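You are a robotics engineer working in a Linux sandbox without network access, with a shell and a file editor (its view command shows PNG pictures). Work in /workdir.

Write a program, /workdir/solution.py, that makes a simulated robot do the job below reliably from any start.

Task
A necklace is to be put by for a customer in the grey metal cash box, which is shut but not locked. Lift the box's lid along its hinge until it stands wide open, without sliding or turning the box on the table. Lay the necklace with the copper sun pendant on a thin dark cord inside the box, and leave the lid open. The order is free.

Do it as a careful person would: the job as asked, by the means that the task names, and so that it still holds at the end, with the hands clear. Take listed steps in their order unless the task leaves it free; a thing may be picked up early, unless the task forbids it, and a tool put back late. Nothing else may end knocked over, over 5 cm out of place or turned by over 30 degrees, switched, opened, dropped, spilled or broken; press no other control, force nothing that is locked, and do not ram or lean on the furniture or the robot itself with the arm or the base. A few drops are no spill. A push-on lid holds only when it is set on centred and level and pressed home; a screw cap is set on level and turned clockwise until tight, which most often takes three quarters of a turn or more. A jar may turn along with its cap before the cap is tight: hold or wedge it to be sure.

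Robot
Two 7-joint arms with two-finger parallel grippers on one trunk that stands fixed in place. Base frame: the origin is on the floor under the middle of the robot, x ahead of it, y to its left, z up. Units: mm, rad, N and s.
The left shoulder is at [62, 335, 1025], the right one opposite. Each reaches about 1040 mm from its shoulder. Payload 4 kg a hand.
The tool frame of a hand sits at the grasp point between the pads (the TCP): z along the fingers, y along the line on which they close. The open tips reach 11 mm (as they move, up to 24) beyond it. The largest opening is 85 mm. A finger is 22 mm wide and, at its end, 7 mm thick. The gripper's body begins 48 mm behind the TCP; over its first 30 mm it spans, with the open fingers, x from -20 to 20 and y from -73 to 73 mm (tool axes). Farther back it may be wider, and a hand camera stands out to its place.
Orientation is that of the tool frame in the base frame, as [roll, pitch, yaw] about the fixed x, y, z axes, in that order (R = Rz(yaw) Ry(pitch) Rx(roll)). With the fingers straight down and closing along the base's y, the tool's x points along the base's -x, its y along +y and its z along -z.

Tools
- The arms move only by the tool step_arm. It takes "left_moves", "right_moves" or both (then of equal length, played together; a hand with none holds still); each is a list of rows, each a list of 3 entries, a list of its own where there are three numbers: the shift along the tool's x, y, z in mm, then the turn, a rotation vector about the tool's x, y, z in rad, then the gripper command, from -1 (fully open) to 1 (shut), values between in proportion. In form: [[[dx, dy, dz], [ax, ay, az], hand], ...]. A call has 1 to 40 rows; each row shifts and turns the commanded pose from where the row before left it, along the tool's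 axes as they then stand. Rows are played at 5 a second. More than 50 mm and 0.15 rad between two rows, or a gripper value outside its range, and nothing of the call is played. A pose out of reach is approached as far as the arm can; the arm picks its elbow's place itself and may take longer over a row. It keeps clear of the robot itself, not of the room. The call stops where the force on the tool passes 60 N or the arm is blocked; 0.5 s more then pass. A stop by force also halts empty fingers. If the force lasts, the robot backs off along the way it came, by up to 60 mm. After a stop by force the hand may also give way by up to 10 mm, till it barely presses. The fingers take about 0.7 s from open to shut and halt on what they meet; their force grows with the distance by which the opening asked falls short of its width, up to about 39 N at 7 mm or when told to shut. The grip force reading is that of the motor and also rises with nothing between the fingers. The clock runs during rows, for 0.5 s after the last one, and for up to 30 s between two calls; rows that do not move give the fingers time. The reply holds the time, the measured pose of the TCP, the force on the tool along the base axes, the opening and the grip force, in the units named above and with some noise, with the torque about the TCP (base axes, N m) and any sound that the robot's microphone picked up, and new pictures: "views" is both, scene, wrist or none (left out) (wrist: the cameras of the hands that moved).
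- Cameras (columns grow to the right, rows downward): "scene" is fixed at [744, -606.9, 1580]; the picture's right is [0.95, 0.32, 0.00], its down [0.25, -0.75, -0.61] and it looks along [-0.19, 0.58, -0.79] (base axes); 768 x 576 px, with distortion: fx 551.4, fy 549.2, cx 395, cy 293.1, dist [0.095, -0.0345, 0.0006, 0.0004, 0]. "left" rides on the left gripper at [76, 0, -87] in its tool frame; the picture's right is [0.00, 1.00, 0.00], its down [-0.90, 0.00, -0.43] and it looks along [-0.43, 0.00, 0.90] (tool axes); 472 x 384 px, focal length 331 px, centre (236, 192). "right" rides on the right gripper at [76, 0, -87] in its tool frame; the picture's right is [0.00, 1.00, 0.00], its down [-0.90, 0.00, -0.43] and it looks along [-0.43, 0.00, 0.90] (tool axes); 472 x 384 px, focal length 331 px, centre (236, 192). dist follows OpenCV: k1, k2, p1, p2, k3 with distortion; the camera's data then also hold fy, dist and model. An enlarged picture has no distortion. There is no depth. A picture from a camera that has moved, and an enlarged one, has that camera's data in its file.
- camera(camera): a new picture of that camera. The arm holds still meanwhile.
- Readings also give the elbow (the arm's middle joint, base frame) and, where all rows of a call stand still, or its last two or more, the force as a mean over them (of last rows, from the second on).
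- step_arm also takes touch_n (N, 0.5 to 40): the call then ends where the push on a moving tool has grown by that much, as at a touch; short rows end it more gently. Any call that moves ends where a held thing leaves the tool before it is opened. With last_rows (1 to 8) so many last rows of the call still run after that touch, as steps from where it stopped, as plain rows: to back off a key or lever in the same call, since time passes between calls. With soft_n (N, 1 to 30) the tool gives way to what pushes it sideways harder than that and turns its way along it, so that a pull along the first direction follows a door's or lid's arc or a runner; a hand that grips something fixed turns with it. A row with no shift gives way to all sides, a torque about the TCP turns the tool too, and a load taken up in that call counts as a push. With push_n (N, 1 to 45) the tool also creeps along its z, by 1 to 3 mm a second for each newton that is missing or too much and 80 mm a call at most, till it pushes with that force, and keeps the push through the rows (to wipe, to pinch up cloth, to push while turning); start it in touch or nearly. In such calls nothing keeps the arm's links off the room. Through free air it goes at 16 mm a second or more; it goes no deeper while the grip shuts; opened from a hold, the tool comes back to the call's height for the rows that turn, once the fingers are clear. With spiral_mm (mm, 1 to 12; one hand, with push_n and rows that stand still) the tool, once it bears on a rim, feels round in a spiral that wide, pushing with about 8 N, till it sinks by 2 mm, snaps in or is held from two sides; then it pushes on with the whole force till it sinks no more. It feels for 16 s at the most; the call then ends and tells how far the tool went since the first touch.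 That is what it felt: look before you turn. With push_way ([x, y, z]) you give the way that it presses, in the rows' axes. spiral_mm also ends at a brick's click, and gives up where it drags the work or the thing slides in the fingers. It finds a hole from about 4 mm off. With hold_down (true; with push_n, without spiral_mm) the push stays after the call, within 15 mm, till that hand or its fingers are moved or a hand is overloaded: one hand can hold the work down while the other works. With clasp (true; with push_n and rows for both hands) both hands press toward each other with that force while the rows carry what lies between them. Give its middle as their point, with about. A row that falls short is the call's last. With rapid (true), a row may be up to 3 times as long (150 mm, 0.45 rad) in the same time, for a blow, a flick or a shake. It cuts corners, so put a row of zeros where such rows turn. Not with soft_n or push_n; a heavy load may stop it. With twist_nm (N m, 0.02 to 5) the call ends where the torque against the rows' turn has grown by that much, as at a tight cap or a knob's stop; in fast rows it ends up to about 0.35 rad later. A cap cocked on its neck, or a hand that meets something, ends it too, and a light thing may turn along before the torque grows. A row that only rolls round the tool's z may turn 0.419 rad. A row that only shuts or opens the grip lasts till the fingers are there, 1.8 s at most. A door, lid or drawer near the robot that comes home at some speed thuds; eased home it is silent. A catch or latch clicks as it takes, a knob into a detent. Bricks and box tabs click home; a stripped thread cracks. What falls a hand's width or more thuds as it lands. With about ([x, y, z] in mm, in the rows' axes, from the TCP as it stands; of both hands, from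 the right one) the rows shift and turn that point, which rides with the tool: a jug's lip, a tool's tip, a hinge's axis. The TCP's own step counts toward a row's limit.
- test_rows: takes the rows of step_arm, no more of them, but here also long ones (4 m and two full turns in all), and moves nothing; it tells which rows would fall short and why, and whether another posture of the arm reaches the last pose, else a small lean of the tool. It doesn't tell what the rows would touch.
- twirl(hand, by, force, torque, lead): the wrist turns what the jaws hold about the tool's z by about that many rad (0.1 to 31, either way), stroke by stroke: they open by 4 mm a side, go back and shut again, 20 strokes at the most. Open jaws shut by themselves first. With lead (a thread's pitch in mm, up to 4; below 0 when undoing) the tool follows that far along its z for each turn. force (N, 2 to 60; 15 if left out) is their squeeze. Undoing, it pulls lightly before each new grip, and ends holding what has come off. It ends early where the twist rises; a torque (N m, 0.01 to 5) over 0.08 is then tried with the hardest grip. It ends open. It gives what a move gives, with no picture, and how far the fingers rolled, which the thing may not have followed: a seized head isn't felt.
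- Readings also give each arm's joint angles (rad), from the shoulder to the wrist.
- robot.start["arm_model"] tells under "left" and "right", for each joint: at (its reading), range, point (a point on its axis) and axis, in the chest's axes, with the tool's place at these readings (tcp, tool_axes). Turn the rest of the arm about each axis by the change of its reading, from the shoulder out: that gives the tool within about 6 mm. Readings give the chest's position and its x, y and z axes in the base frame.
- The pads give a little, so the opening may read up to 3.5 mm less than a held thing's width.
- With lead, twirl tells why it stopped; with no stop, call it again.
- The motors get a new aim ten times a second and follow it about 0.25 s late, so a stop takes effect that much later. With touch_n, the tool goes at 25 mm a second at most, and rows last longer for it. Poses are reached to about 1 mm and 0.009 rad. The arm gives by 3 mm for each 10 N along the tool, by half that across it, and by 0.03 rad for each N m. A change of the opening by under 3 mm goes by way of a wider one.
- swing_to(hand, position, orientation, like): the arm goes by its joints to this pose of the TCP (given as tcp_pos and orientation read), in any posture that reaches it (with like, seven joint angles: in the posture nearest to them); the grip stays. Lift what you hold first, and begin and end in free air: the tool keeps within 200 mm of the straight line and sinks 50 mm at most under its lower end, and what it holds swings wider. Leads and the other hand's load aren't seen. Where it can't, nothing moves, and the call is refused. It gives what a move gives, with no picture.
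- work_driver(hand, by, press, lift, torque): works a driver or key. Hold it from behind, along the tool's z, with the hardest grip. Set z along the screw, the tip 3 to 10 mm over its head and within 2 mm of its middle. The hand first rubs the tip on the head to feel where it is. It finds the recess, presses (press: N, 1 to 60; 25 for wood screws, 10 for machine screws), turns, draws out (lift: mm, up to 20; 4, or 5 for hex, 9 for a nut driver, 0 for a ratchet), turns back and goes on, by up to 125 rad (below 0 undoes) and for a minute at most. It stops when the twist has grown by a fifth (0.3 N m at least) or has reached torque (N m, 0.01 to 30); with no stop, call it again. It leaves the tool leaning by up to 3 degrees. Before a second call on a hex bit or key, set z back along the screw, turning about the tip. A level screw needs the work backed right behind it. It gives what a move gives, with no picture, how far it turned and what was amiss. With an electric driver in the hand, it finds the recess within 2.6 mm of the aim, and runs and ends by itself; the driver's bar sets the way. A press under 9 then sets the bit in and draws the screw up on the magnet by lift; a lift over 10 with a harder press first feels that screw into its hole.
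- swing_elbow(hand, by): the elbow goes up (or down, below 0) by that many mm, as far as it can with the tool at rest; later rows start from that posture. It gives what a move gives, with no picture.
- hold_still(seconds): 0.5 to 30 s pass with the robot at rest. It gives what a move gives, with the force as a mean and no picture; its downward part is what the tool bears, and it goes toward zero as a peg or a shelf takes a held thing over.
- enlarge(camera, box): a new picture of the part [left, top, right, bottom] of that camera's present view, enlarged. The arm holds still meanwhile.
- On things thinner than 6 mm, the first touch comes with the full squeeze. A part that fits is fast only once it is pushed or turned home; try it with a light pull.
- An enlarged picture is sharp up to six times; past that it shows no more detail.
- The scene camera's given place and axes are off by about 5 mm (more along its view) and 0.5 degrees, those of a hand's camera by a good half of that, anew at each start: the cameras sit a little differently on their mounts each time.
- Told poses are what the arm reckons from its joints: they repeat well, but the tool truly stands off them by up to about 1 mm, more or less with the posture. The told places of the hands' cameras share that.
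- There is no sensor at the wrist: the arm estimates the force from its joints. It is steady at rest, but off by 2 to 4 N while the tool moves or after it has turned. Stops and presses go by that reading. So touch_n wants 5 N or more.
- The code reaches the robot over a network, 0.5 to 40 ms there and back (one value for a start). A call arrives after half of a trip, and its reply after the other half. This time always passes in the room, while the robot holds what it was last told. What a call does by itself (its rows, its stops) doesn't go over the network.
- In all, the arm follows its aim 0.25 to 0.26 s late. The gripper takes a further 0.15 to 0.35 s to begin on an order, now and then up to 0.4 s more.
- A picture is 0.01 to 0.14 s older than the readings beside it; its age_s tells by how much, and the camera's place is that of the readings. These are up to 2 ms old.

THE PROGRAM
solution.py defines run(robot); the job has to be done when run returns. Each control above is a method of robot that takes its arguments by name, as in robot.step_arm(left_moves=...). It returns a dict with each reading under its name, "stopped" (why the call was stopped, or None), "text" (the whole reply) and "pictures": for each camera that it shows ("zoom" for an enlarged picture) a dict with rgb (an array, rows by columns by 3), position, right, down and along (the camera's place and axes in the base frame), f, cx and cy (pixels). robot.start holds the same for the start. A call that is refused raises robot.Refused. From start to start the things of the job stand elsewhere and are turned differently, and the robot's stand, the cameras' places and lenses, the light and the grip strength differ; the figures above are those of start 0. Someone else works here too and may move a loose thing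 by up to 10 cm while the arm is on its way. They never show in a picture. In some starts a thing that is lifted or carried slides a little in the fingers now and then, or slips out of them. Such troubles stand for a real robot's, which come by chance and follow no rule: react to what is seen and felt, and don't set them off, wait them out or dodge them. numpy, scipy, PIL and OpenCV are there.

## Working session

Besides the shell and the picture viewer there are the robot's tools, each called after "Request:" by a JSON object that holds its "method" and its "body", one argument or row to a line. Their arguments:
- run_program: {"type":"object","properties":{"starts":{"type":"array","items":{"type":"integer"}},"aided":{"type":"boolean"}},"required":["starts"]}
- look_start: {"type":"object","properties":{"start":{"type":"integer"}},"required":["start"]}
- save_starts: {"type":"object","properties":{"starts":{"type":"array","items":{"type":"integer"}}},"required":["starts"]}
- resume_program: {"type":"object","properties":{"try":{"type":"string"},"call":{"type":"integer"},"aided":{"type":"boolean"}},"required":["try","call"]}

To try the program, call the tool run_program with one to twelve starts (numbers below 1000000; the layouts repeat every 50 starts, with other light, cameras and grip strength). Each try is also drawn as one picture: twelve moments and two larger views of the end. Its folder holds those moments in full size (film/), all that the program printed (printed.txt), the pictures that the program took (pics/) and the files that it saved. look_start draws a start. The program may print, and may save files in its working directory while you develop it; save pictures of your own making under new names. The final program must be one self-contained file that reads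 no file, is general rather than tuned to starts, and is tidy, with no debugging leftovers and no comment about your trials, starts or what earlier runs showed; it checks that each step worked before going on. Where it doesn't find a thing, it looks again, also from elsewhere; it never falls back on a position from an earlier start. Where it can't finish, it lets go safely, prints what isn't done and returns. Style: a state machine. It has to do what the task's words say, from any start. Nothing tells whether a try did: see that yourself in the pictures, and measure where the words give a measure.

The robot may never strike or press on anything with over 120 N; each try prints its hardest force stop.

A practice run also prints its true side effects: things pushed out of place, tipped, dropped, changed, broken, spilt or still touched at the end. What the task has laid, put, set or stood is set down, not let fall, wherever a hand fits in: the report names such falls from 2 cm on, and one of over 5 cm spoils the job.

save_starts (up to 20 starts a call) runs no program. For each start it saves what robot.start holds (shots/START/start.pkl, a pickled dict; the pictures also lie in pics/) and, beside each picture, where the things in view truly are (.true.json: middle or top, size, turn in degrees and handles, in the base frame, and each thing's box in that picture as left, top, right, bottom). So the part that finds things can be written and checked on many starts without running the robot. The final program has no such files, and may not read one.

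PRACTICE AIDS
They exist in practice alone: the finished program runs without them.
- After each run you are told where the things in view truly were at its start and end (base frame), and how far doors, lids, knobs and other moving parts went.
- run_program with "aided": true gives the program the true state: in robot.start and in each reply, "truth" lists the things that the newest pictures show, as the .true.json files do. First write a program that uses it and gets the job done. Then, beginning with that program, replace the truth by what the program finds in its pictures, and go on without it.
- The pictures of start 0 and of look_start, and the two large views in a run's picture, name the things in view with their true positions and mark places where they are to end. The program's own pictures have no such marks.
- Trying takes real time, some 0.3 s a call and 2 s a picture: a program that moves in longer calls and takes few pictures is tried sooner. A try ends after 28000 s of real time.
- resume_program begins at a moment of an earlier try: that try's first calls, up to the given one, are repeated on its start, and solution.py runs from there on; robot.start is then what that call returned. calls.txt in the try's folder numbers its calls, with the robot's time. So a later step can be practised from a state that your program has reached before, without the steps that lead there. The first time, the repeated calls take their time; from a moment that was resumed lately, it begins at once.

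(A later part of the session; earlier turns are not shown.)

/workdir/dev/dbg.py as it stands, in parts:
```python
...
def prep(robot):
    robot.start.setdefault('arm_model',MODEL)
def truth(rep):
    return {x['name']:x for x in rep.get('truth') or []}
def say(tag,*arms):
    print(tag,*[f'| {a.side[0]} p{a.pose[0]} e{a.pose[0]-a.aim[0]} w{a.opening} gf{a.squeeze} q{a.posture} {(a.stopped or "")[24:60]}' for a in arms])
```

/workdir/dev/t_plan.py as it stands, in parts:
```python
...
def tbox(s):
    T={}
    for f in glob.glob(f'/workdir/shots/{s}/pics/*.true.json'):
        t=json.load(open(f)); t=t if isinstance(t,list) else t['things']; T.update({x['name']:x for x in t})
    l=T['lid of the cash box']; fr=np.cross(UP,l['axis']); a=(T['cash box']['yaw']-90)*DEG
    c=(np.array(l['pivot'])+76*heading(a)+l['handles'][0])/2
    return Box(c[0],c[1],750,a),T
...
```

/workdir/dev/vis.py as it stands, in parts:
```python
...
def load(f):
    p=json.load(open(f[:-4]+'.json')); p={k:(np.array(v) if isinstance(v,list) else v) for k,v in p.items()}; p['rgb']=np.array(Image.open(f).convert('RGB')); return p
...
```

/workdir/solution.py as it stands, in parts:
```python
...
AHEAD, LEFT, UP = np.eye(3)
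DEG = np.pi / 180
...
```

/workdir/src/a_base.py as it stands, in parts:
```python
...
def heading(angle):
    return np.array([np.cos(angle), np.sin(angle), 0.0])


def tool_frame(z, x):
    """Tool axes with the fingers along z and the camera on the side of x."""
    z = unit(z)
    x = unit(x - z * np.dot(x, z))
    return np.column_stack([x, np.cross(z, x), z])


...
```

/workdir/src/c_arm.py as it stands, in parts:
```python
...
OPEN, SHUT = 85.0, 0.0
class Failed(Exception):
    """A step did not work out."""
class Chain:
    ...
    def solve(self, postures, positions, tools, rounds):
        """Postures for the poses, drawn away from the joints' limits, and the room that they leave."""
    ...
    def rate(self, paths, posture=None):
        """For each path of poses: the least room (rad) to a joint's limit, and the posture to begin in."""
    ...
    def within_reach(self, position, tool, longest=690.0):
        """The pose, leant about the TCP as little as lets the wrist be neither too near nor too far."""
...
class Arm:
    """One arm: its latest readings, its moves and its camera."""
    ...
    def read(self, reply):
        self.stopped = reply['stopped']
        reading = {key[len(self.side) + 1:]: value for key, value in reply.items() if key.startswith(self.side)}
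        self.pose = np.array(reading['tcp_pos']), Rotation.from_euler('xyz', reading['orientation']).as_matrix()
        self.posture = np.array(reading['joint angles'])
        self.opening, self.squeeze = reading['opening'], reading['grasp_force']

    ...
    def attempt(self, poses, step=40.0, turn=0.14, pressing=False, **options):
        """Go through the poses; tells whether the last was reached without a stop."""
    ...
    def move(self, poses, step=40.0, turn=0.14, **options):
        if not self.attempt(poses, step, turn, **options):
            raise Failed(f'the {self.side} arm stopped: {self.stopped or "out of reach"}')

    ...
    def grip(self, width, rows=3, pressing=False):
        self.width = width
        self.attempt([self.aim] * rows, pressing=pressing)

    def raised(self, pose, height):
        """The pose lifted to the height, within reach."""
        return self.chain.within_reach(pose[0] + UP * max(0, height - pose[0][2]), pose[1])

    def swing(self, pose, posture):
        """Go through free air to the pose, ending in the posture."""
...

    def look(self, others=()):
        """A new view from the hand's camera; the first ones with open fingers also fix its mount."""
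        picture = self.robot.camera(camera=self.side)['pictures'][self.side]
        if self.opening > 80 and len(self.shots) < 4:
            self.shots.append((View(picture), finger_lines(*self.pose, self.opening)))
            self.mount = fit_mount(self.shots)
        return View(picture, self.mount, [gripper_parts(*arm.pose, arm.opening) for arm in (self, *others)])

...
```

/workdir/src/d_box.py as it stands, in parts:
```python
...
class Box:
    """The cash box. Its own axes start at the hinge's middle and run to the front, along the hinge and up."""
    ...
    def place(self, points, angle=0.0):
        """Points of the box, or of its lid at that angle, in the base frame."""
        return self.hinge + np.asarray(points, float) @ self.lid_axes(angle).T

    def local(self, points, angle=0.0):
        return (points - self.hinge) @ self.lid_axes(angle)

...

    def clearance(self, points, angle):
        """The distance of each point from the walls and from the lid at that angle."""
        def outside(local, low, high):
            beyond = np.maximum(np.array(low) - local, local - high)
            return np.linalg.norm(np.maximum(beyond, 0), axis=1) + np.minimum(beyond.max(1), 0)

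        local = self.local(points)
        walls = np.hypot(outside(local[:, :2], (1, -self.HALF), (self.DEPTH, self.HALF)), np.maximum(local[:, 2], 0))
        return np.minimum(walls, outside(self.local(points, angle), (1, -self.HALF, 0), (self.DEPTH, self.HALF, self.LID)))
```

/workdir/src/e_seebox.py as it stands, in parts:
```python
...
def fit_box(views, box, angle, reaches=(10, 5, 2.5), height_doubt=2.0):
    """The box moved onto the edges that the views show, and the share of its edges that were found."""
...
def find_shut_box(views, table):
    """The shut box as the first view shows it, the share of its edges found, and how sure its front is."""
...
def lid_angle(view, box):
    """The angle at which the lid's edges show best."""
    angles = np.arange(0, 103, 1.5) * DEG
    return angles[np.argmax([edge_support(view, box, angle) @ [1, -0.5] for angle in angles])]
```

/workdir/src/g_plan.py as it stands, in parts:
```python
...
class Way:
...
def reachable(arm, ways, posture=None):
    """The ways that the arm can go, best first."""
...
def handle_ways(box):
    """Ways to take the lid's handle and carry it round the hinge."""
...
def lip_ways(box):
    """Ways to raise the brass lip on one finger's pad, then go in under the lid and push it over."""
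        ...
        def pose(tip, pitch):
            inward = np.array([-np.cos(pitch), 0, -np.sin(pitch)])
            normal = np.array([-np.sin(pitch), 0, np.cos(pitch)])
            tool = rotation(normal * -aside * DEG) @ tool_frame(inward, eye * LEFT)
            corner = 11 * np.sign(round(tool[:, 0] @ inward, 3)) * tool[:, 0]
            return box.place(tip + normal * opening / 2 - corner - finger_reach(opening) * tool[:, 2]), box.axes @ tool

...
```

```bash
cd /workdir && cat src/e_seebox.py src/g_plan.py
```

```text
def box_blocks(box, angle):
    """The box as blocks: (lid angle, lowest corner, highest corner)."""
    low, high = np.array([1, -Box.HALF, -Box.WALL]), np.array([Box.DEPTH, Box.HALF, Box.LID])
    if angle < 2 * DEG:
        return [(0.0, low, high)]
    return [(0.0, low, high * [1, 1, 0]), (angle, low * [1, 1, 0], high)]


def in_sight(view, box, angle, points):
    """Which points neither the box nor a gripper hides."""
    seen = (view.sample(view.free, view.project(points)) > 0.99) & (view.depth(points) > 30)
    for tilt, low, high in box_blocks(box, angle):
        eye = box.local(view.position, tilt)
        rays = box.local(points, tilt) - eye + 1e-9
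        near, far = (low + 1.5 - eye) / rays, (high - 1.5 - eye) / rays
        enter, leave = np.minimum(near, far).max(1), np.maximum(near, far).min(1)
        seen &= ~((enter < leave) & (enter < 1) & (leave > 0))
    return seen


def box_edges(view, box, angle):
    """Visible points of the box's edges in its own axes, their ways for edge_pixels, and their weights."""
    found = []
    for tilt, low, high in box_blocks(box, angle):
        eye = box.local(view.position, tilt)
        for along, signs in itertools.product(range(3), itertools.product((-1, 1), repeat=2)):
            out = np.insert(signs, along, 0)
            start = np.where(out > 0, high, low)
            facing = np.sum((eye - start) * out > 0)
            if facing:
                radius = EDGE_RADIUS if out[2] == 0 or start[2] > 1 else 0.0
                start = start - out * radius * (1 if facing == 1 else 0.3)
                run = np.eye(3)[along]
                ends = box.place([start + 5 * run, start + run * (high - low - 5)], tilt)
                line = (*ends, radius if facing == 1 else 0, box.lid_axes(tilt) @ out)
                points, ways = view.outline([line], 5.0)
                found.append(np.column_stack([points, ways, np.full(len(points), 1.0 if facing == 1 else 0.4)]))
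    found = np.vstack(found)
    found = found[in_sight(view, box, angle, found[:, :3])]
    return box.local(found[:, :3]), found[:, 3:9], found[:, 9]


def edge_support(view, box, angle):
    """How much of the box's edges shows as a step in the picture, and how much of them is in sight."""
    local, ways, weights = box_edges(view, box, angle)
    if not len(local):
        return np.zeros(2)
    strength = view.find_edges(*view.edge_pixels(box.place(local), ways), 2)[1]
    return np.array([weights @ np.clip(strength / 0.1 - 0.3, 0, 1), weights.sum()])


def fit_box(views, box, angle, reaches=(10, 5, 2.5), height_doubt=2.0):
    """The box moved onto the edges that the views show, and the share of its edges that were found."""
    first = box.values
    for reach in reaches:
        marks = []
        for view in views:
            local, ways, weights = box_edges(view, box, angle)
            if len(local):
                pixels, normals = view.edge_pixels(box.place(local), ways)
                edges, strength = view.find_edges(pixels, normals, reach)
                marks.append((view, local, edges, normals, weights * np.clip(strength / 0.2 - 0.15, 0, 1)))

        def misfit(values):
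            terms = [(values - first) / [30, 30, height_doubt / 4, 0.3]]
            for view, local, edges, normals, weights in marks:
                off = ((view.project(Box(*values).place(local)) - edges) * normals).sum(1)
                terms.append(weights * off / np.sqrt(1 + (3 * off / reach) ** 2) ** 0.8)
            return np.concatenate(terms)

        box = Box(*least_squares(misfit, box.values, x_scale=[1, 1, 1, 0.01], max_nfev=12).x)
    found, sighted = sum(edge_support(view, box, angle) for view in views)
    return box, found / (sighted + 10)


def box_guesses(views, table, shut, count=6):
    """Likely poses of the box, by its outline in the views laid out flat at the height of its top."""
    cell, size, middle = 2.5, 440, np.array([750.0, -200.0])
    offsets = (np.arange(size) - size / 2) * cell
    flat = middle + np.dstack(np.meshgrid(offsets, offsets))
    layers = []
    for view in views:
        pixels = view.project(np.dstack([flat, np.full((size, size), table + Box.WALL + shut * (Box.LID - 1))]))
        shade = cv2.GaussianBlur(view.sample(view.log, pixels).mean(2), (0, 0), 1.0)
        free = cv2.erode(view.sample(view.free, pixels), np.ones((5, 5), np.uint8))
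        layers.append((*np.gradient(shade)[::-1], free))
    bare = sum(free * (0.5 - np.tanh(np.hypot(dx, dy) / 0.03)) for dx, dy, free in layers)
    deep, long, guesses = round(75 / cell), round(Box.HALF / cell), []
    for facing in np.arange(0, 180, 3):
        turn = cv2.getRotationMatrix2D((size / 2, size / 2), float(facing), 1)

        def summed(image, width, height):
            return cv2.blur(cv2.warpAffine(image.astype(np.float32), turn, (size, size)), (width, height))

        def steps(normal):
            return sum(free * (np.tanh(np.abs(dx * normal[0] + dy * normal[1]) / 0.04) - 0.35) for dx, dy, free in layers)

        sides = summed(steps(heading(facing * DEG)), 3, 2 * long + 1)
        ends = summed(steps(heading((facing + 90) * DEG)), 2 * deep + 1, 3)
        score = (np.roll(sides, deep, 1) + np.roll(sides, -deep, 1) + 0.7 * (np.roll(ends, long, 0) + np.roll(ends, -long, 0))
                 + 4 * summed(bare, 2 * deep - 7, 2 * long - 7))
        for _ in range(3):
            row, column = np.unravel_index(score.argmax(), score.shape)
            place = middle + rotation(UP * facing * DEG)[:2, :2] @ [offsets[column], offsets[row]]
            guesses.append((score[row, column], Box(*place, table, facing * DEG)))
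            cv2.circle(score, (int(column), int(row)), 6, -9.0, -1)
    chosen = []
    for _, box in sorted(guesses, key=lambda guess: -guess[0]):
        if len(chosen) < count and all(box.offset(other) > 14 for other in chosen):
            chosen.append(box)
    return chosen


def brass_evidence(view, box):
    """How well the brass key, lip and hinges of the shut box show where this pose has them."""
    yellow = view.log[..., 1] - view.log[..., 2] - 0.5 * np.abs(view.log[..., 0] - view.log[..., 1] - 0.1)
    parts = [([(r, a, -16) for r in (170, 174, 178) for a in (-4, 0, 4)], 24, 1.0),
             ([(155, a, 5) for a in range(-24, 25, 6)], 62, 0.6)]
    parts += [([(-1, side * 66 + a, 0) for a in range(-12, 13, 3)], 40, 0.3) for side in (-1, 1)]
    total = 0.0
    for points, aside, weight in parts:
        rows = [box.place(points + LEFT * shift) for shift in (0, -aside, aside)]
        seen = np.all([in_sight(view, box, 0, row) for row in rows], 0)
        here, left, right = (view.sample(yellow, view.project(row)) for row in rows)
        total += weight * np.mean(seen * (np.clip((here - np.maximum(left, right)) / 0.15, 0, 1) - 0.3))
    return total


def find_shut_box(views, table):
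    """The shut box as the first view shows it, the share of its edges found, and how sure its front is."""
    fits = [fit_box(views[:1], guess, 0) for guess in box_guesses(views, table, True)]
    box, share = max(fits, key=lambda fit: edge_support(views[0], fit[0], 0) @ [1, -0.6])
    turned = Box(*box.values + [0, 0, 0, np.pi])
    lead = brass_evidence(views[0], box) - brass_evidence(views[0], turned)
    return (box if lead > 0 else turned), share, abs(lead)


def lid_angle(view, box):
    """The angle at which the lid's edges show best."""
    angles = np.arange(0, 103, 1.5) * DEG
    return angles[np.argmax([edge_support(view, box, angle) @ [1, -0.5] for angle in angles])]


# ---------------------------------------------------------------- planning

PAD_CORNER = np.array([-11.0, 0.0, 24.0])


@dataclass
class Way:
    """One way to do a step: the poses, a rank (lower is better) and the posture to begin in."""
    name: str
    poses: list
    rank: float
    opening: float = OPEN
    posture: np.ndarray = None


def hand_balls(pose, opening):
    """Centres and radii of balls that cover a hand from behind its pads up to the wrist."""
    tip, half = finger_reach(opening), opening / 2
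    balls = [(0, 0, -80, 38), (0, 0, -120, 42), (0, 0, -170, 46), (0, 0, -230, 46), (0, 0, -300, 54), (48, 0, -110, 22)]
    for side in (-1, 1):
        balls += [(0, side * (half + 7), tip - 27, 10), (0, side * (half + 11), tip - 45, 15),
                  (0, side * (half / 2 + 36), -42, 16), (0, side * 52, -62, 16), (76, side * 15, -102, 22)]
    balls = np.array(balls)
    return pose[0] + balls[:, :3] @ pose[1].T, balls[:, 3]


def room_at_box(box, pose, opening, angle):
    """The hand's least distance from the box and from the things that lie round it."""
    centres, radii = hand_balls(pose, opening)
    beside = np.abs(box.local(centres)[:, :2] - [76, 0]) > [75, 125]
    height = np.where(beside.any(1), centres[:, 2] - box.table - 35, np.inf)
    return (np.minimum(box.clearance(centres, angle), height) - radii).min()


def reachable(arm, ways, posture=None):
    """The ways that the arm can go, best first."""
    if not ways:
        return []
    keys = [[way.poses[round(k)] for k in np.linspace(0, len(way.poses) - 1, 10)] for way in ways]
    rooms, postures = arm.chain.rate(keys, posture)
    for way, room, first in zip(ways, rooms, postures):
        way.rank, way.posture = way.rank + 10 * max(0, 0.35 - room), first
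    return sorted((way for way, room in zip(ways, rooms) if room > 0.04), key=lambda way: way.rank)


def handle_ways(box):
    """Ways to take the lid's handle and carry it round the hinge."""
    angles = np.linspace(0, 96, 25) * DEG
    for forward, aside, eye in itertools.product((0, 15, 30), range(-60, 61, 15), (-1, 1)):
        tool = rotation(LEFT * forward * DEG) @ rotation(AHEAD * aside * DEG) @ tool_frame(-UP, eye * LEFT)
        grasp = Box.BAR - (13 + 0.03 * abs(aside)) * tool[:, 2]
        poses = [(box.place(grasp, angle), box.lid_axes(angle) @ tool) for angle in angles]
        room = min(room_at_box(box, pose, 26, angle) for pose, angle in zip(poses[::8], angles[::8]))
        if room > 2:
            before = poses[0][0] - 50 * poses[0][1][:, 2] + 15 * UP, poses[0][1]
            after = poses[-1][0] - 50 * poses[-1][1][:, 2] - 25 * box.axes[:, 0], poses[-1][1]
            yield Way('handle', [before] + poses + [after], abs(aside) / 60 + abs(forward - 15) / 50, 26)


def lip_ways(box):
    """Ways to raise the brass lip on one finger's pad, then go in under the lid and push it over."""
    opening = 60.0
    angles = np.concatenate([[0, 1.5, 3, 5, 7.5], np.linspace(10, 96, 24)])
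    lead = np.interp(angles, (0, 6, 12, 20, 35, 45), (0, 0, 6, 10, 14, 24))
    for start, aside, eye in itertools.product((30, 40), range(-45, 46, 15), (-1, 1)):
        pitches = np.interp(angles, (0, 15, 45, 96), (start, start, 45, 48)) * DEG
        beside_key = 24.0 * (-np.sign(aside) or eye)

        def pose(tip, pitch):
            inward = np.array([-np.cos(pitch), 0, -np.sin(pitch)])
            normal = np.array([-np.sin(pitch), 0, np.cos(pitch)])
            tool = rotation(normal * -aside * DEG) @ tool_frame(inward, eye * LEFT)
            corner = 11 * np.sign(round(tool[:, 0] @ inward, 3)) * tool[:, 0]
            return box.place(tip + normal * opening / 2 - corner - finger_reach(opening) * tool[:, 2]), box.axes @ tool

        poses = []
        for angle, pitch, more in zip(angles * DEG, pitches, lead):
            slope = pitch - angle
            edge = np.array([157, beside_key, 2.5] if slope > 22.6 * DEG else [151, beside_key, 0])
            under = more + (5.3 / np.cos(pitches[0]) if slope > 22.6 * DEG else 0)
            poses.append(pose(rotation(-LEFT * angle) @ (edge - under * np.array([np.cos(slope), 0, np.sin(slope)])), pitch))
        if min(room_at_box(box, pose, opening, angle) for pose, angle in zip(poses[::4], angles[::4] * DEG)) > -4:
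            before = [pose(np.array([r, beside_key, n]), pitches[0]) for r, n in ((195, 35), (168, -6), (151.7, -6))]
            after = poses[-1][0] - 50 * poses[-1][1][:, 2] + 20 * box.axes[:, 0], poses[-1][1]
            yield Way('lip', before + poses + [after], 1.2 + abs(aside) / 60 + (start - 30) / 40, opening)


def pinch_pose(point, along):
    """The fingers lie low along the cord, so that the corners of their pads bite it at the point."""
    tool = tool_frame(np.sin(60 * DEG) * along - np.cos(60 * DEG) * UP, UP)
    return point - tool @ PAD_CORNER, tool


def taking_ways(taker, point, along, floor):
    """Ways to take a deep hold of the cord just beyond the other hand's pinch at the point."""
    opening = 46.0
    other, sizes = hand_balls(pinch_pose(point, along), 14)
    across = np.cross(UP, along)
    across *= np.sign(across @ (point - taker.chain.shoulder))
    for gap, pitch, skew in itertools.product((36, 44, 54), range(25, 71, 5), range(-20, 41, 10)):
        level = np.cos(pitch * DEG) * across - np.sin(pitch * DEG) * UP
        tool = tool_frame(np.cos(skew * DEG) * level + np.sin(skew * DEG) * along, along)
        pose = point + gap * along - 5 * tool[:, 2], tool
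        centres, radii = hand_balls(pose, opening)
        apart = (np.linalg.norm(centres[:, None] - other, axis=2) - radii[:, None] - sizes).min()
        if apart > 8 and (centres[:, 2] - radii).min() > floor + 28:
            before = pose[0] - 70 * tool[:, 2], tool
            rank = gap / 20 + abs(pitch - 45) / 30 + abs(skew) / 30
            yield Way('take', [taker.raised(before, floor + 300), before, pose], rank, opening)
```

```bash
cd /workdir && cat dev/build.sh dev/dbg.py dev/x1.py dev/rt.py dev/t_box.py dev/t_plan.py dev/crop.py dev/mont.py dev/last.sh; ls runs; ls shots/0 shots/0/pics; cat shots/0/pics/*scene.true.json | head -100
```

```text
cd /workdir; cat src/*.py dev/dbg.py "$@" > solution.py; python3 -m py_compile solution.py


# ---- dev only
np.set_printoptions(suppress=True,precision=1,linewidth=170)
MODEL={'left': {'at': [0.3276, 0.37874, -0.35849, 1.18351, 0.12985, 1.60047, 2.48099], 'range': [[-3.05433, 3.05433], [-2.19911, 2.19911], [-3.05433, 3.05433], [0.03491, 2.53073], [-3.05433, 3.05433], [-2.04204, 2.04204], [-3.05433, 3.05433]], 'point': [[60.0, 330.0, -128.4], [61.7, 335.1, 0.0], [137.4, 316.1, 195.5], [207.2, 286.1, 391.8], [368.1, 153.6, 398.9], [451.7, 88.7, 402.1], [451.7, 88.4, 234.6]], 'axis': [[0.0, 0.0, -1.0], [0.3217, 0.9468, 0.0], [0.3502, -0.119, 0.9291], [0.6099, 0.7818, -0.1297], [0.7905, -0.6117, 0.0303], [0.6119, 0.7909, -0.0003], [0.0003, -0.0005, -1.0]], 'tcp': [451.7, 88.4, 92.6], 'tool_axes': [[-1.0, -0.0021, -0.0003], [-0.0021, 1.0, -0.0006], [0.0003, -0.0005, -1.0]]}, 'right': {'at': [0.49794, 0.40771, 0.93427, 1.52175, -0.33074, 1.37864, -2.68135], 'range': [[-3.05433, 3.05433], [-2.19911, 2.19911], [-3.05433, 3.05433], [0.03491, 2.53073], [-3.05433, 3.05433], [-2.04204, 2.04204], [-3.05433, 3.05433]], 'point':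 [[60.0, -330.0, -128.4], [62.6, -334.7, 0.0], [138.9, -300.5, 193.1], [214.5, -255.0, 384.2], [400.2, -340.3, 342.5], [493.4, -386.4, 322.3], [493.6, -386.3, 154.9]], 'axis': [[0.0, 0.0, 1.0], [-0.4777, 0.8785, 0.0], [-0.3484, -0.1894, -0.918], [0.3646, 0.8749, -0.3189], [-0.8796, 0.436, 0.1905], [0.4441, 0.896, -0.0002], [-0.0003, 0.0003, 1.0]], 'tcp': [493.6, -386.3, 12.8], 'tool_axes': [[-1.0, -0.0001, -0.0003], [-0.0001, 1.0, -0.0003], [0.0003, -0.0003, -1.0]]}}
def prep(robot):
    robot.start.setdefault('arm_model',MODEL)
def truth(rep):
    return {x['name']:x for x in rep.get('truth') or []}
def say(tag,*arms):
    print(tag,*[f'| {a.side[0]} p{a.pose[0]} e{a.pose[0]-a.aim[0]} w{a.opening} gf{a.squeeze} q{a.posture} {(a.stopped or "")[24:60]}' for a in arms])
def run(robot):
    prep(robot)
    L,R=Arm(robot,'left'),Arm(robot,'right')
    off=np.array(truth(robot.start)['copper sun necklace']['centre'])-[691,284,753]
    P=np.array([660,274.7,750])+off; t=heading(-12*DEG); th=47*DEG
    def pinch(c,t):
        T=tool_frame(t*np.sin(th)-UP*np.cos(th),UP); return c-T@[-11,0,24],T
    c=P+2.5*np.cross(UP,t)
    up=c+UP*70-t*28
    way=unit((up-R.chain.shoulder)*[1,1,0]); t2=np.cross(way,UP)
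    take=up+34*t2
    _,T=R.chain.within_reach(take,tool_frame(way*.5-UP,t2),712)
    print('pitch',np.arcsin(-T[2,2])/DEG)
    tp=take-T[:,2]*7
    pathL=[L.raised(pinch(c,t),950),pinch(c+UP*60,t),pinch(c,t),pinch(up,t2)]
    pathR=[R.raised((tp-T[:,2]*150,T),1000),(tp-T[:,2]*150,T),(tp,T)]
    (ml,),(ql,)=L.chain.rate([pathL]); (mr,),(qr,)=R.chain.rate([pathR]); print(ml,ql,mr,qr)
    L.swing(pathL[0],ql); R.swing(pathR[0],qr); say('swung',L,R)
    R.width=40; R.move([pathR[1]])
    L.width=12; L.move([pinch(c+UP*25+np.cross(UP,t)*4,t)]); L.look()
    L.attempt([pinch(c+UP*6,t),pinch(c-UP*6,t)],step=3,touch_n=5); say('touch',L)
    L.attempt([L.shifted(-UP*2)],pressing=True); L.look()
    L.grip(SHUT,pressing=True); say('shut',L)
    L.attempt([pinch(c+UP*30-t*4,t),pinch(up,t2)],step=8,turn=.1); say('lifted',L); R.look()
    R.move([pathR[2]],step=25); R.look(); L.look()
    R.grip(SHUT); say('taken',L,R); R.look()
    L.grip(20); L.move([L.shifted(-L.aim[1][:,2]*30+UP*40+LEFT*20)]); R.look()
    L.move([L.raised(L.shifted(LEFT*100),1000)])
    R.attempt([R.raised(R.shifted(-t2*40),950)],step=10); say('up',R); R.look()
    for k in range(3):
        r=robot.hold_still(seconds=20); R.read(r); say('wait',R); R.look()
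    robot.camera(camera='scene')
import json,glob,pickle,time,sys,os
exec(''.join(open(f).read() for f in sorted(glob.glob('/workdir/src/*.py'))))
from PIL import Image
np.set_printoptions(suppress=True,precision=2,linewidth=170)
C_AX=np.array([[0,1,0],[-.9025,0,-.4307],[-.4307,0,.9025]]); C_P=np.array([76.5,0,-86.5])
def loadpic(f):
    p=json.load(open(f[:-4]+'.json')); p={k:(np.array(v) if isinstance(v,list) else v) for k,v in p.items()}; p['rgb']=np.array(Image.open(f).convert('RGB')); return p
def toolpose(pic):
    A=np.array([pic[k] for k in ('right','down','along')]); R=A.T@C_AX; return pic['position']-R@C_P,R
def show_ortho(v,x0,x1,y0,y1,z,res,grid=10):
    X,Y=np.meshgrid(np.arange(x0,x1,res),np.arange(y1,y0,-res))
    im=np.ascontiguousarray(v.sample(v.rgb,v.project(np.stack([X,Y,X*0+z],-1))).astype(np.uint8))
    if grid:
        for x in range(int(np.ceil(x0/grid))*grid,int(x1),grid):
            for y in range(int(np.ceil(y0/grid))*grid,int(y1),grid): cv2.circle(im,(int((x-x0)/res),int((y1-y)/res)),1,(0,255,255),-1)
            if x%(2*grid)==0: cv2.putText(im,str(x),(int((x-x0)/res)-12,10),0,.4,(255,255,0))
        for y in range(int(np.ceil(y0/grid))*grid,int(y1),grid): cv2.putText(im,str(y),(0,int((y1-y)/res)+4),0,.4,(255,255,0))
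    return im
def start_mount(s,side):
    d=pickle.load(open(f'/workdir/shots/{s}/start.pkl','rb'))
    R=Rotation.from_euler('xyz',d[side+'_orientation']).as_matrix();p=np.array(d[side+'_tcp_pos'])
    return fit_mount([(View(d['pictures'][side]),finger_lines(p,R,d[side+'_opening']))])
__name__='x'
exec(open('/workdir/dev/t_plan.py').read())
for s in range(30):
    d=pickle.load(open(f'/workdir/shots/{s}/start.pkl','rb'))
    hands=[gripper_parts(np.array(d[k+'_tcp_pos']),Rotation.from_euler('xyz',d[k+'_orientation']).as_matrix(),85) for k in('left','right')]
    v=View(d['pictures']['right'],start_mount(s,'right'),hands); sc=View(d['pictures']['scene'],None,hands)
    b,_=tbox(s); t0=time.time()
    f,sh,lead=find_shut_box([v,sc],750)
    e=f.values-b.values; e[3]=(e[3]/DEG+180)%360-180
    print(s,e.round(1),round(sh,2),round(lead,2),round(lid_angle(v,f)/DEG),round(time.time()-t0,1),end=' | ' if s%2==0 else '\n')
exec(open('/workdir/dev/rt.py').read())
class FA(Arm):
    def __init__(s,d,side): s.chain=Chain(d,side); s.side=side
def tbox(s):
    T={}
    for f in glob.glob(f'/workdir/shots/{s}/pics/*.true.json'):
        t=json.load(open(f)); t=t if isinstance(t,list) else t['things']; T.update({x['name']:x for x in t})
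    l=T['lid of the cash box']; fr=np.cross(UP,l['axis']); a=(T['cash box']['yaw']-90)*DEG
    c=(np.array(l['pivot'])+76*heading(a)+l['handles'][0])/2
    return Box(c[0],c[1],750,a),T
if __name__=='__main__':
  for s in range(30):
    d=pickle.load(open(f'/workdir/shots/{s}/start.pkl','rb')); R=FA(d,'right')
    b,T=tbox(s); t0=time.time()
    W=reachable(R,[*handle_ways(b),*lip_ways(b)])
    P=np.array(T['copper sun necklace']['centre'])-[691,284,753]+[640,277,808]
    K=reachable(R,list(taking_ways(R,P,heading(-8*DEG),750)))
    print(s,b.middle[:2].round(),round(b.facing/DEG),sum(w.name=='handle' for w in W),sum(w.name=='lip' for w in W),[(w.name,round(w.rank,2),(b.axes.T@w.poses[1][1][:,2]).round(2).tolist()) for w in W[:1]],len(K),K and (round(K[0].rank,2),K[0].poses[-1][1][:,2]),round(time.time()-t0,1))
# crop.py run pattern cols scale l t r b [slice]
from PIL import Image
import sys,glob; sys.path.insert(0,'/workdir/dev')
from mont import mont
import numpy as np
run,pat,cols,scale=sys.argv[1:5]; box=tuple(map(int,sys.argv[5:9]))
d=sorted(glob.glob('/workdir/runs/*'))[-1] if run=='last' else glob.glob(f'/workdir/runs/{run}*')[0]
fs=sorted(glob.glob(f'{d}/pics/*{pat}.png'))
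if len(sys.argv)>9: fs=eval('fs['+sys.argv[9]+']')
mont([np.array(Image.open(f).convert('RGB').crop(box)) for f in fs],'/tmp/m.png',int(cols),float(scale),[f.split('/')[-1][:-4] for f in fs])
import sys
from PIL import Image, ImageDraw
def mont(files,out,cols,scale=1.0,labels=None):
    ims=[Image.open(f).convert('RGB') if isinstance(f,str) else Image.fromarray(f) for f in files]
    w=int(max(i.width for i in ims)*scale);h=int(max(i.height for i in ims)*scale)
    rows=(len(ims)+cols-1)//cols
    M=Image.new('RGB',(w*cols,h*rows))
    for k,i in enumerate(ims):
        i=i.resize((int(i.width*scale),int(i.height*scale)),Image.LANCZOS)
        ImageDraw.Draw(i).text((3,3),labels[k] if labels else (files[k][-34:] if isinstance(files[k],str) else str(k)),fill=(255,255,0))
        M.paste(i,((k%cols)*w,(k//cols)*h))
    M.save(out)
if __name__=='__main__':
    mont(sys.argv[4:],sys.argv[1],int(sys.argv[2]),float(sys.argv[3]))
d=$(ls -d /workdir/runs/* | tail -${1:-1} | head -1); echo $d; sed 's/ q \[[^]]*\]//' $d/printed.txt | cut -c1-${2:-170} ; ls $d/pics/*.png | xargs -n1 basename | sed 's/.png//' | tr '\n' ' '; date
002_start0
003_start0
004_start0
006_start16
007_start16
008_start16
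009_start16
010_start16
011_start16
012_start16
013_start16
014_start16
015_start4
016_start4
017_start4
018_start4
019_start4
020_start4
021_start4
022_start4
023_start4
024_start4
025_start4
026_start4
027_start4
028_start4
028_start8
029_start4
030_start4
shots/0:
pics
start.pkl

shots/0/pics:
000_left.json
000_left.png
000_left.true.json
000_right.json
000_right.png
000_right.true.json
000_scene.json
000_scene.png
000_scene.true.json
{"time_s": 0.0, "things": [{"name": "lid of the cash box", "centre": [667.0, -242.0, 828.0], "handles": [[666.0, -242.0, 849.0], [745.0, -245.0, 809.0]], "moves": "turns", "axis": [-0.04, -1.0, 0.0], "pivot": [590.0, -239.0, 805.0], "now": -0.0, "shut_open": [0.0, 100.0], "box": [345, 325, 497, 510]}, {"name": "copper sun necklace", "centre": [691.0, 284.0, 753.0], "size": [42.0, 253.0, 7.0], "yaw": -90.0, "tilt": 0, "foot_top_z": [748.0, 758.0], "box": [448, 194, 495, 212]}, {"name": "cash box", "centre": [671.0, -242.0, 777.0], "size": [250.0, 159.0, 55.0], "yaw": 88.0, "tilt": 0, "foot_top_z": [750.0, 805.0], "box": [347, 367, 494, 521]}, {"name": "cash box key", "centre": [738.0, -238.0, 785.0], "handles": [[763.0, -246.0, 789.0]], "moves": "turns", "axis": [-1.0, 0.04, 0.0], "pivot": [741.0, -245.0, 789.0], "now": 90.0, "shut_open": [0.0, 90.0], "box": [475, 430, 494, 446]}, {"name": "turquoise shell pendant", "centre": [580.0, 82.0, 757.0], "size": [27.0, 43.0, 7.0], "yaw": -90.0, "tilt": 0, "foot_top_z": [754.0, 761.0], "box": [420, 260, 441, 272]}, {"name": "drop charm", "centre": [577.0, 113.0, 756.0], "size": [10.0, 11.0, 4.0], "yaw": -90.0, "tilt": 0, "foot_top_z": [754.0, 758.0]}, {"name": "green stone pendant", "centre": [581.0, 135.0, 759.0], "size": [31.0, 45.0, 9.0], "yaw": -90.0, "tilt": 0, "foot_top_z": [754.0, 763.0],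 "box": [426, 244, 450, 252]}, {"name": "dolphin charm", "centre": [586.0, 103.0, 756.0], "size": [19.0, 20.0, 3.0], "yaw": -90.0, "tilt": 0, "foot_top_z": [754.0, 757.0], "box": [431, 256, 442, 264]}, {"name": "malachite sun pendant", "centre": [585.0, 28.0, 758.0], "size": [30.0, 30.0, 8.0], "yaw": -90.0, "tilt": 0, "foot_top_z": [754.0, 762.0], "box": [417, 281, 431, 293]}, {"name": "shell charm", "centre": [602.0, 98.0, 756.0], "size": [12.0, 12.0, 4.0], "yaw": -90.0, "tilt": 0, "foot_top_z": [754.0, 758.0], "box": [440, 260, 446, 266]}, {"name": "linen liner", "centre": [602.0, 100.0, 753.0], "size": [88.0, 85.0, 1.0], "yaw": -90.0, "tilt": 0, "foot_top_z": [753.0, 754.0], "box": [417, 241, 471, 281]}, {"name": "seahorse charm", "centre": [609.0, 108.0, 758.0], "size": [19.0, 30.0, 7.0], "yaw": -90.0, "tilt": 0, "foot_top_z": [754.0, 761.0], "box": [441, 256, 455, 264]}, {"name": "copper sun charm", "centre": [616.0, 86.0, 758.0], "size": [27.0, 27.0, 7.0], "yaw": -90.0, "tilt": 0, "foot_top_z": [754.0, 761.0], "box": [442, 264, 454, 275]}, {"name": "lapis pendant", "centre": [622.0, 132.0, 758.0], "size": [36.0, 38.0, 9.0], "yaw": -90.0, "tilt": 0, "foot_top_z": [754.0, 763.0], "box": [448, 246, 466, 260]}, {"name": "fish bead", "centre": [626.0, 62.0, 757.0], "size": [19.0, 27.0, 7.0], "yaw": -90.0, "tilt": 0, "foot_top_z": [754.0, 761.0], "box": [444, 275, 455, 280]}, {"name": "lapis sun pendant", "centre": [585.0, -27.0, 758.0], "size": [30.0, 30.0, 8.0], "yaw": -90.0, "tilt": 0, "foot_top_z": [754.0, 762.0], "box": [408, 303, 423, 315]}]}
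```

View /workdir/start0/pics/000_scene.png

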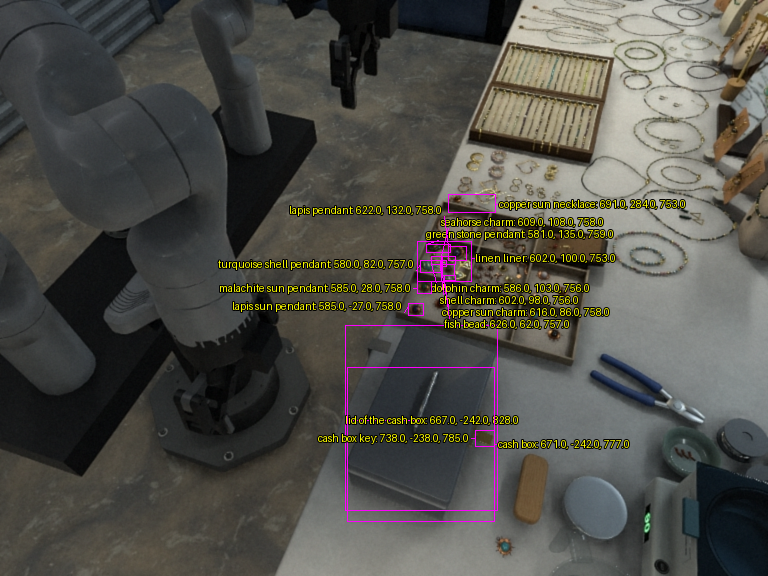

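```bash
cd /workdir && cat > /tmp/a.py <<'E'
__name__='x'
exec(open('/workdir/dev/t_plan.py').read())
for s in range(30):
    b,T=tbox(s); n=T['copper sun necklace']; l=T.get('linen liner',{}).get('centre')
    d=pickle.load(open(f'/workdir/shots/{s}/start.pkl','rb'))
    print(s,b.middle[:2].round(),round(b.facing/DEG),n['centre'],n['yaw'],l,d['left_tcp_pos'],d['right_tcp_pos'])
E
python3 /tmp/a.py; ls runs/028_start8/pics; cat runs/028_start8/printed.txt | cut -c1-200; nproc
```

```text
0 [ 666. -242.] -2 [691.0, 284.0, 753.0] -90.0 [602.0, 100.0, 753.0] [451.6, 88.3, 1117.5] [493.6, -386.3, 1037.5]
1 [ 634. -314.] -164 [691.0, 234.0, 753.0] -90.0 [602.0, -52.0, 754.0] [376.2, 19.7, 1025.4] [435.8, -324.4, 1114.6]
2 [ 662. -379.] -6 [741.0, 234.0, 753.0] -90.0 [652.0, 50.0, 753.0] [376.1, -0.6, 1040.4] [428.3, -457.5, 1098.4]
3 [ 688. -372.] -78 [741.0, 284.0, 753.0] -90.0 [652.0, -2.0, 754.0] [453.3, 76.9, 1054.8] [411.6, -354.9, 1115.3]
4 [ 646. -344.] -35 [691.0, 284.0, 753.0] -90.0 [602.0, 100.0, 753.0] [374.0, 39.9, 1046.3] [453.3, -435.2, 1062.3]
5 [ 645. -400.] -46 [691.0, 284.0, 753.0] -90.0 [602.0, 100.0, 753.0] [375.5, 14.0, 1037.3] [505.1, -553.3, 1028.3]
6 [ 705. -302.] 0 [691.0, 334.0, 753.0] -90.0 [602.0, 48.0, 754.0] [372.5, 55.9, 1132.8] [471.9, -413.1, 1060.4]
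7 [ 754. -295.] -165 [791.0, 234.0, 753.0] -90.0 [702.0, 50.0, 753.0] [446.5, 109.8, 1083.1] [444.2, -397.0, 1053.8]
8 [ 790. -227.] -176 [791.0, 334.0, 753.0] -90.0 [702.0, 48.0, 754.0] [441.1, 131.2, 1110.0] [414.4, -199.3, 1098.3]
9 [ 703. -277.] -169 [741.0, 334.0, 753.0] -90.0 None [368.8, 73.3, 1133.4] [445.9, -311.1, 1082.9]
10 [ 696. -291.] -156 [741.0, 234.0, 753.0] -90.0 [652.0, 50.0, 753.0] [448.0, 102.6, 1050.2] [469.5, -415.5, 1061.4]
11 [ 607. -419.] -12 [691.0, 234.0, 753.0] -90.0 [602.0, -52.0, 754.0] [543.7, 3.4, 1061.0] [426.6, -459.7, 1127.2]
12 [ 752. -251.] -101 [791.0, 284.0, 753.0] -90.0 [702.0, -2.0, 754.0] [452.6, 82.4, 1039.2] [480.6, -253.4, 1048.0]
13 [ 748. -357.] -148 [791.0, 284.0, 753.0] -90.0 [702.0, 100.0, 753.0] [374.6, 33.5, 1055.1] [533.5, -418.8, 1023.3]
14 [ 751. -466.] -263 [791.0, 234.0, 753.0] -90.0 [702.0, -52.0, 754.0] [373.6, -44.4, 1050.2] [461.3, -500.2, 1025.0]
15 [ 714. -359.] -178 [791.0, 284.0, 753.0] -90.0 None [375.1, 29.7, 1132.5] [436.1, -324.8, 1121.5]
16 [ 720. -333.] -183 [741.0, 284.0, 753.0] -90.0 [652.0, 100.0, 753.0] [542.0, 45.7, 1061.8] [446.1, -310.1, 1062.7]
17 [ 730. -231.] -196 [791.0, 284.0, 753.0] -90.0 [702.0, -2.0, 754.0] [450.9, 90.5, 1057.4] [472.3, -268.9, 1069.7]
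18 [ 696. -328.] 29 [741.0, 284.0, 753.0] -90.0 None [376.5, 4.0, 1123.7] [500.2, -434.4, 1069.7]
19 [ 625. -358.] -184 [691.0, 284.0, 753.0] -90.0 [602.0, 100.0, 753.0] [375.9, -1.1, 1035.1] [407.9, -359.8, 1086.4]
20 [ 705. -407.] -32 [741.0, 284.0, 753.0] -90.0 [652.0, 100.0, 753.0] [543.2, -19.0, 1083.2] [430.8, -459.2, 1099.5]
21 [ 678. -264.] -165 [741.0, 334.0, 753.0] -90.0 [652.0, 48.0, 754.0] [444.1, 119.8, 1113.6] [502.1, -411.8, 1041.4]
22 [ 689. -321.] -257 [741.0, 284.0, 753.0] -90.0 [652.0, -2.0, 754.0] [452.3, 83.8, 1099.6] [456.7, -429.3, 1032.9]
23 [ 771. -343.] 18 [791.0, 284.0, 753.0] -90.0 [702.0, 100.0, 753.0] [375.3, 25.3, 1051.8] [476.7, -401.0, 1114.5]
24 [ 683. -290.] 87 [741.0, 284.0, 753.0] -90.0 [652.0, 100.0, 753.0] [542.0, 35.6, 1102.2] [468.2, -416.3, 1078.2]
25 [ 714. -333.] -182 [691.0, 284.0, 753.0] -90.0 [602.0, -2.0, 754.0] [454.5, 71.7, 1082.1] [464.1, -422.1, 1074.0]
26 [ 659. -301.] -181 [741.0, 284.0, 753.0] -90.0 [652.0, -2.0, 754.0] [452.6, 80.5, 1026.0] [471.0, -360.5, 1091.2]
27 [ 606. -333.] -177 [691.0, 334.0, 753.0] -90.0 [602.0, 150.0, 753.0] [455.1, 64.2, 1085.2] [412.2, -354.7, 1105.0]
28 [ 714. -280.] -159 [741.0, 284.0, 753.0] -90.0 [652.0, -2.0, 754.0] [452.1, 84.7, 1115.1] [473.2, -332.6, 1062.5]
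29 [ 625. -407.] -174 [691.0, 284.0, 753.0] -90.0 [602.0, 100.0, 753.0] [542.8, -33.1, 1092.7] [468.3, -420.4, 1075.6]
000_left.json
000_left.png
000_right.json
000_right.png
000_scene.json
000_scene.png
001_left.json
001_left.png
002_right.json
002_right.png
011_left.json
011_left.png
015_left.json
015_left.png
018_right.json
018_right.png
021_right.json
021_right.png
022_left.json
022_left.png
024_right.json
024_right.png
028_right.json
028_right.png
031_right.json
031_right.png
034_right.json
034_right.png
037_right.json
037_right.png
040_right.json
040_right.png
041_scene.json
041_scene.png
pitch 39.65669813087079
0.768702264365756 [-0.4  0.6 -0.4  1.7 -0.1  0.1  0.5] 0.4276842568473741 [ 0.8  0.8  0.1  1.2 -0.2  0.3 -1.4]
swung | l p[750.5 328.9 950. ] e[-0.2 -0.3  0. ] w85.2 gf0.0 q[-0.4  0.6 -0.4  1.7 -0.3  0.1  0.6]  | r p[ 668.8  226.  1000.4] e[-0.3  0.1  0.4] w85.2 gf0.1 q[ 0.8  0.8  0.1  1.2 -0.2  0.3 -1.4] 
touch | l p[751.2 328.7 775.3] e[0. 0. 0.] w12.1 gf0.0 q[-0.4  1.  -0.5  1.8 -0.1 -0.3  0.6] hand): the force on the tool changed
shut | l p[752.3 327.6 775.2] e[ 1.1 -1.1  1.9] w2.4 gf35.7 q[-0.4  1.  -0.5  1.8 -0.1 -0.3  0.6] 
lifted | l p[725.8 339.9 844.1] e[-0.3 -0.2 -0.3] w2.4 gf35.7 q[-0.8  1.2 -1.   1.5  0.3  0.4  1. ] 
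taken | l p[725.8 339.9 844.1] e[-0.3 -0.2 -0.3] w2.4 gf35.7 q[-0.8  1.2 -1.   1.5  0.3  0.4  1. ]  | r p[752.9 305.1 824.3] e[0. 0. 0.] w2.4 gf35.4 q[ 0.8  1.3  0.1  0.6 -0.3  0.3 -1.4] and): the hel
up | r p[724.6 333.7 950.4] e[-0.2  0.1  0.4] w2.4 gf35.5 q[ 0.8  1.1  0.2  0.7 -0.3  0.3 -1.4] 
wait | r p[724.8 333.5 950. ] e[ 0.  -0.1  0. ] w2.4 gf35.3 q[ 0.8  1.1  0.2  0.7 -0.3  0.3 -1.4] 
wait | r p[724.8 333.5 950. ] e[ 0.  -0.1  0. ] w2.4 gf35.1 q[ 0.8  1.1  0.2  0.7 -0.3  0.3 -1.4] 
wait | r p[724.8 333.5 950. ] e[ 0.  -0.1  0. ] w2.4 gf35.9 q[ 0.8  1.1  0.2  0.7 -0.3  0.3 -1.4] 
2
```

```bash
cd /workdir && python3 - <<'E'
import re
s=open('src/c_arm.py').read()
s=s.replace('''    def look(self, others=()):''','''    def travel(self, pose, height, posture=None):
        """Rise to the height, go over the pose and come down to it."""
        over = self.raised(pose, height)
        if posture is None:
            room, postures = self.chain.rate([[over, pose]])
            if room[0] < 0:
                raise Failed(f'the {self.side} arm cannot reach {pose[0].round()}')
        else:
            postures = self.chain.solve(posture[None], over[0][None], over[1][None], 12)[0]
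        if np.linalg.norm(pose[0] - self.aim[0]) > 150 or np.abs(postures[0] - self.posture).max() > 1.0:
            if self.aim[0][2] < height - 5:
                self.move([self.raised(self.aim, height)])
            self.swing(over, postures[0])
        self.move([pose])

    def viewing_pose(self, target, offset):
        """The pose with the camera at that offset from the target, looking at it from beyond the hand."""
        outward = (target - self.chain.shoulder) * [1, 1, 0]
        tool = tool_frame(-offset, outward) @ tool_frame(self.gaze, AHEAD).T
        return self.chain.within_reach(target + offset - tool @ self.eye, tool)

    def look(self, others=()):''')
open('src/c_arm.py','w').write(s)
s=open('src/d_box.py').read()
s=s.replace('''    def clearance(''','''    def carried(self, poses, other):
        """Poses that were planned at the other box, moved along to this one."""
        return [(self.place(other.local(position)), self.axes @ other.axes.T @ tool) for position, tool in poses]

    def clearance(''')
open('src/d_box.py','w').write(s)
E
cat > dev/x4.py <<'E'
def tbox(rep):
    T=truth(rep)
    if 'cash box' not in T or 'lid of the cash box' not in T: return None
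    l=T['lid of the cash box']; a=(T['cash box']['yaw']-90)*DEG
    c=np.array(l['pivot'])+76*heading(a)
    return Box(c[0],c[1],750,a)
def err(b,t):
    e=b.values-t.values; e[3]=(e[3]/DEG+180)%360-180; e[:3]=e[:3]@t.axes; return e
def run(robot):
    prep(robot)
    L,R=Arm(robot,'left'),Arm(robot,'right')
    tb=tbox(robot.start)
    R.travel(R.viewing_pose(tb.middle+[15,-10,0],410*UP),1030)
    v=R.look([L]); box,share,lead=find_shut_box([v],750); print('over',err(box,tb),round(share,2),round(lead,2))
    way=reachable(R,[*handle_ways(box),*lip_ways(box)])[0]; print(way.name,round(way.rank,2))
    R.width=way.opening
    R.travel(way.poses[0],1000,way.posture)
    c=R.look([L]); b1,s1=fit_box([c],box,0,(12,5,2.5)); b2,s2=fit_box([c,v],box,0,(12,5,2.5)); print('close',err(b1,tb),round(s1,2),err(b2,tb),round(s2,2))
    poses=b2.carried(way.poses,box); box=b2
    if way.name=='handle':
        R.move(poses[1:2],step=15); R.grip(SHUT); say('grip',R)
        R.attempt(poses[2:-1],step=12); say('arc',R)
        R.grip(way.opening)
    else:
        R.move(poses[1:2],step=15); R.look()
        R.attempt(poses[2:8],step=4); R.look()
        R.attempt(poses[8:-1],step=12); say('arc',R)
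    R.move(poses[-1:],step=15)
    R.travel(R.viewing_pose(box.middle,460*UP),1100)
    v=R.look([L]); a=lid_angle(v,box); b3,s3=fit_box([v],box,a); print('open',round(a/DEG),err(b3,tb),round(s3,2))
    n=np.array(truth(robot.start)['copper sun necklace']['centre'])
    L.travel(L.viewing_pose(np.array([720,300,750.]),420*UP),1000); L.look()
    L.travel(L.viewing_pose(n-[50,0,0],250*UP),900); L.look()
    L.travel(L.viewing_pose(n-[50,0,0],230*UP+90*LEFT),900); L.look()
E
sh dev/build.sh dev/x4.py
```

```text
(no output)
```

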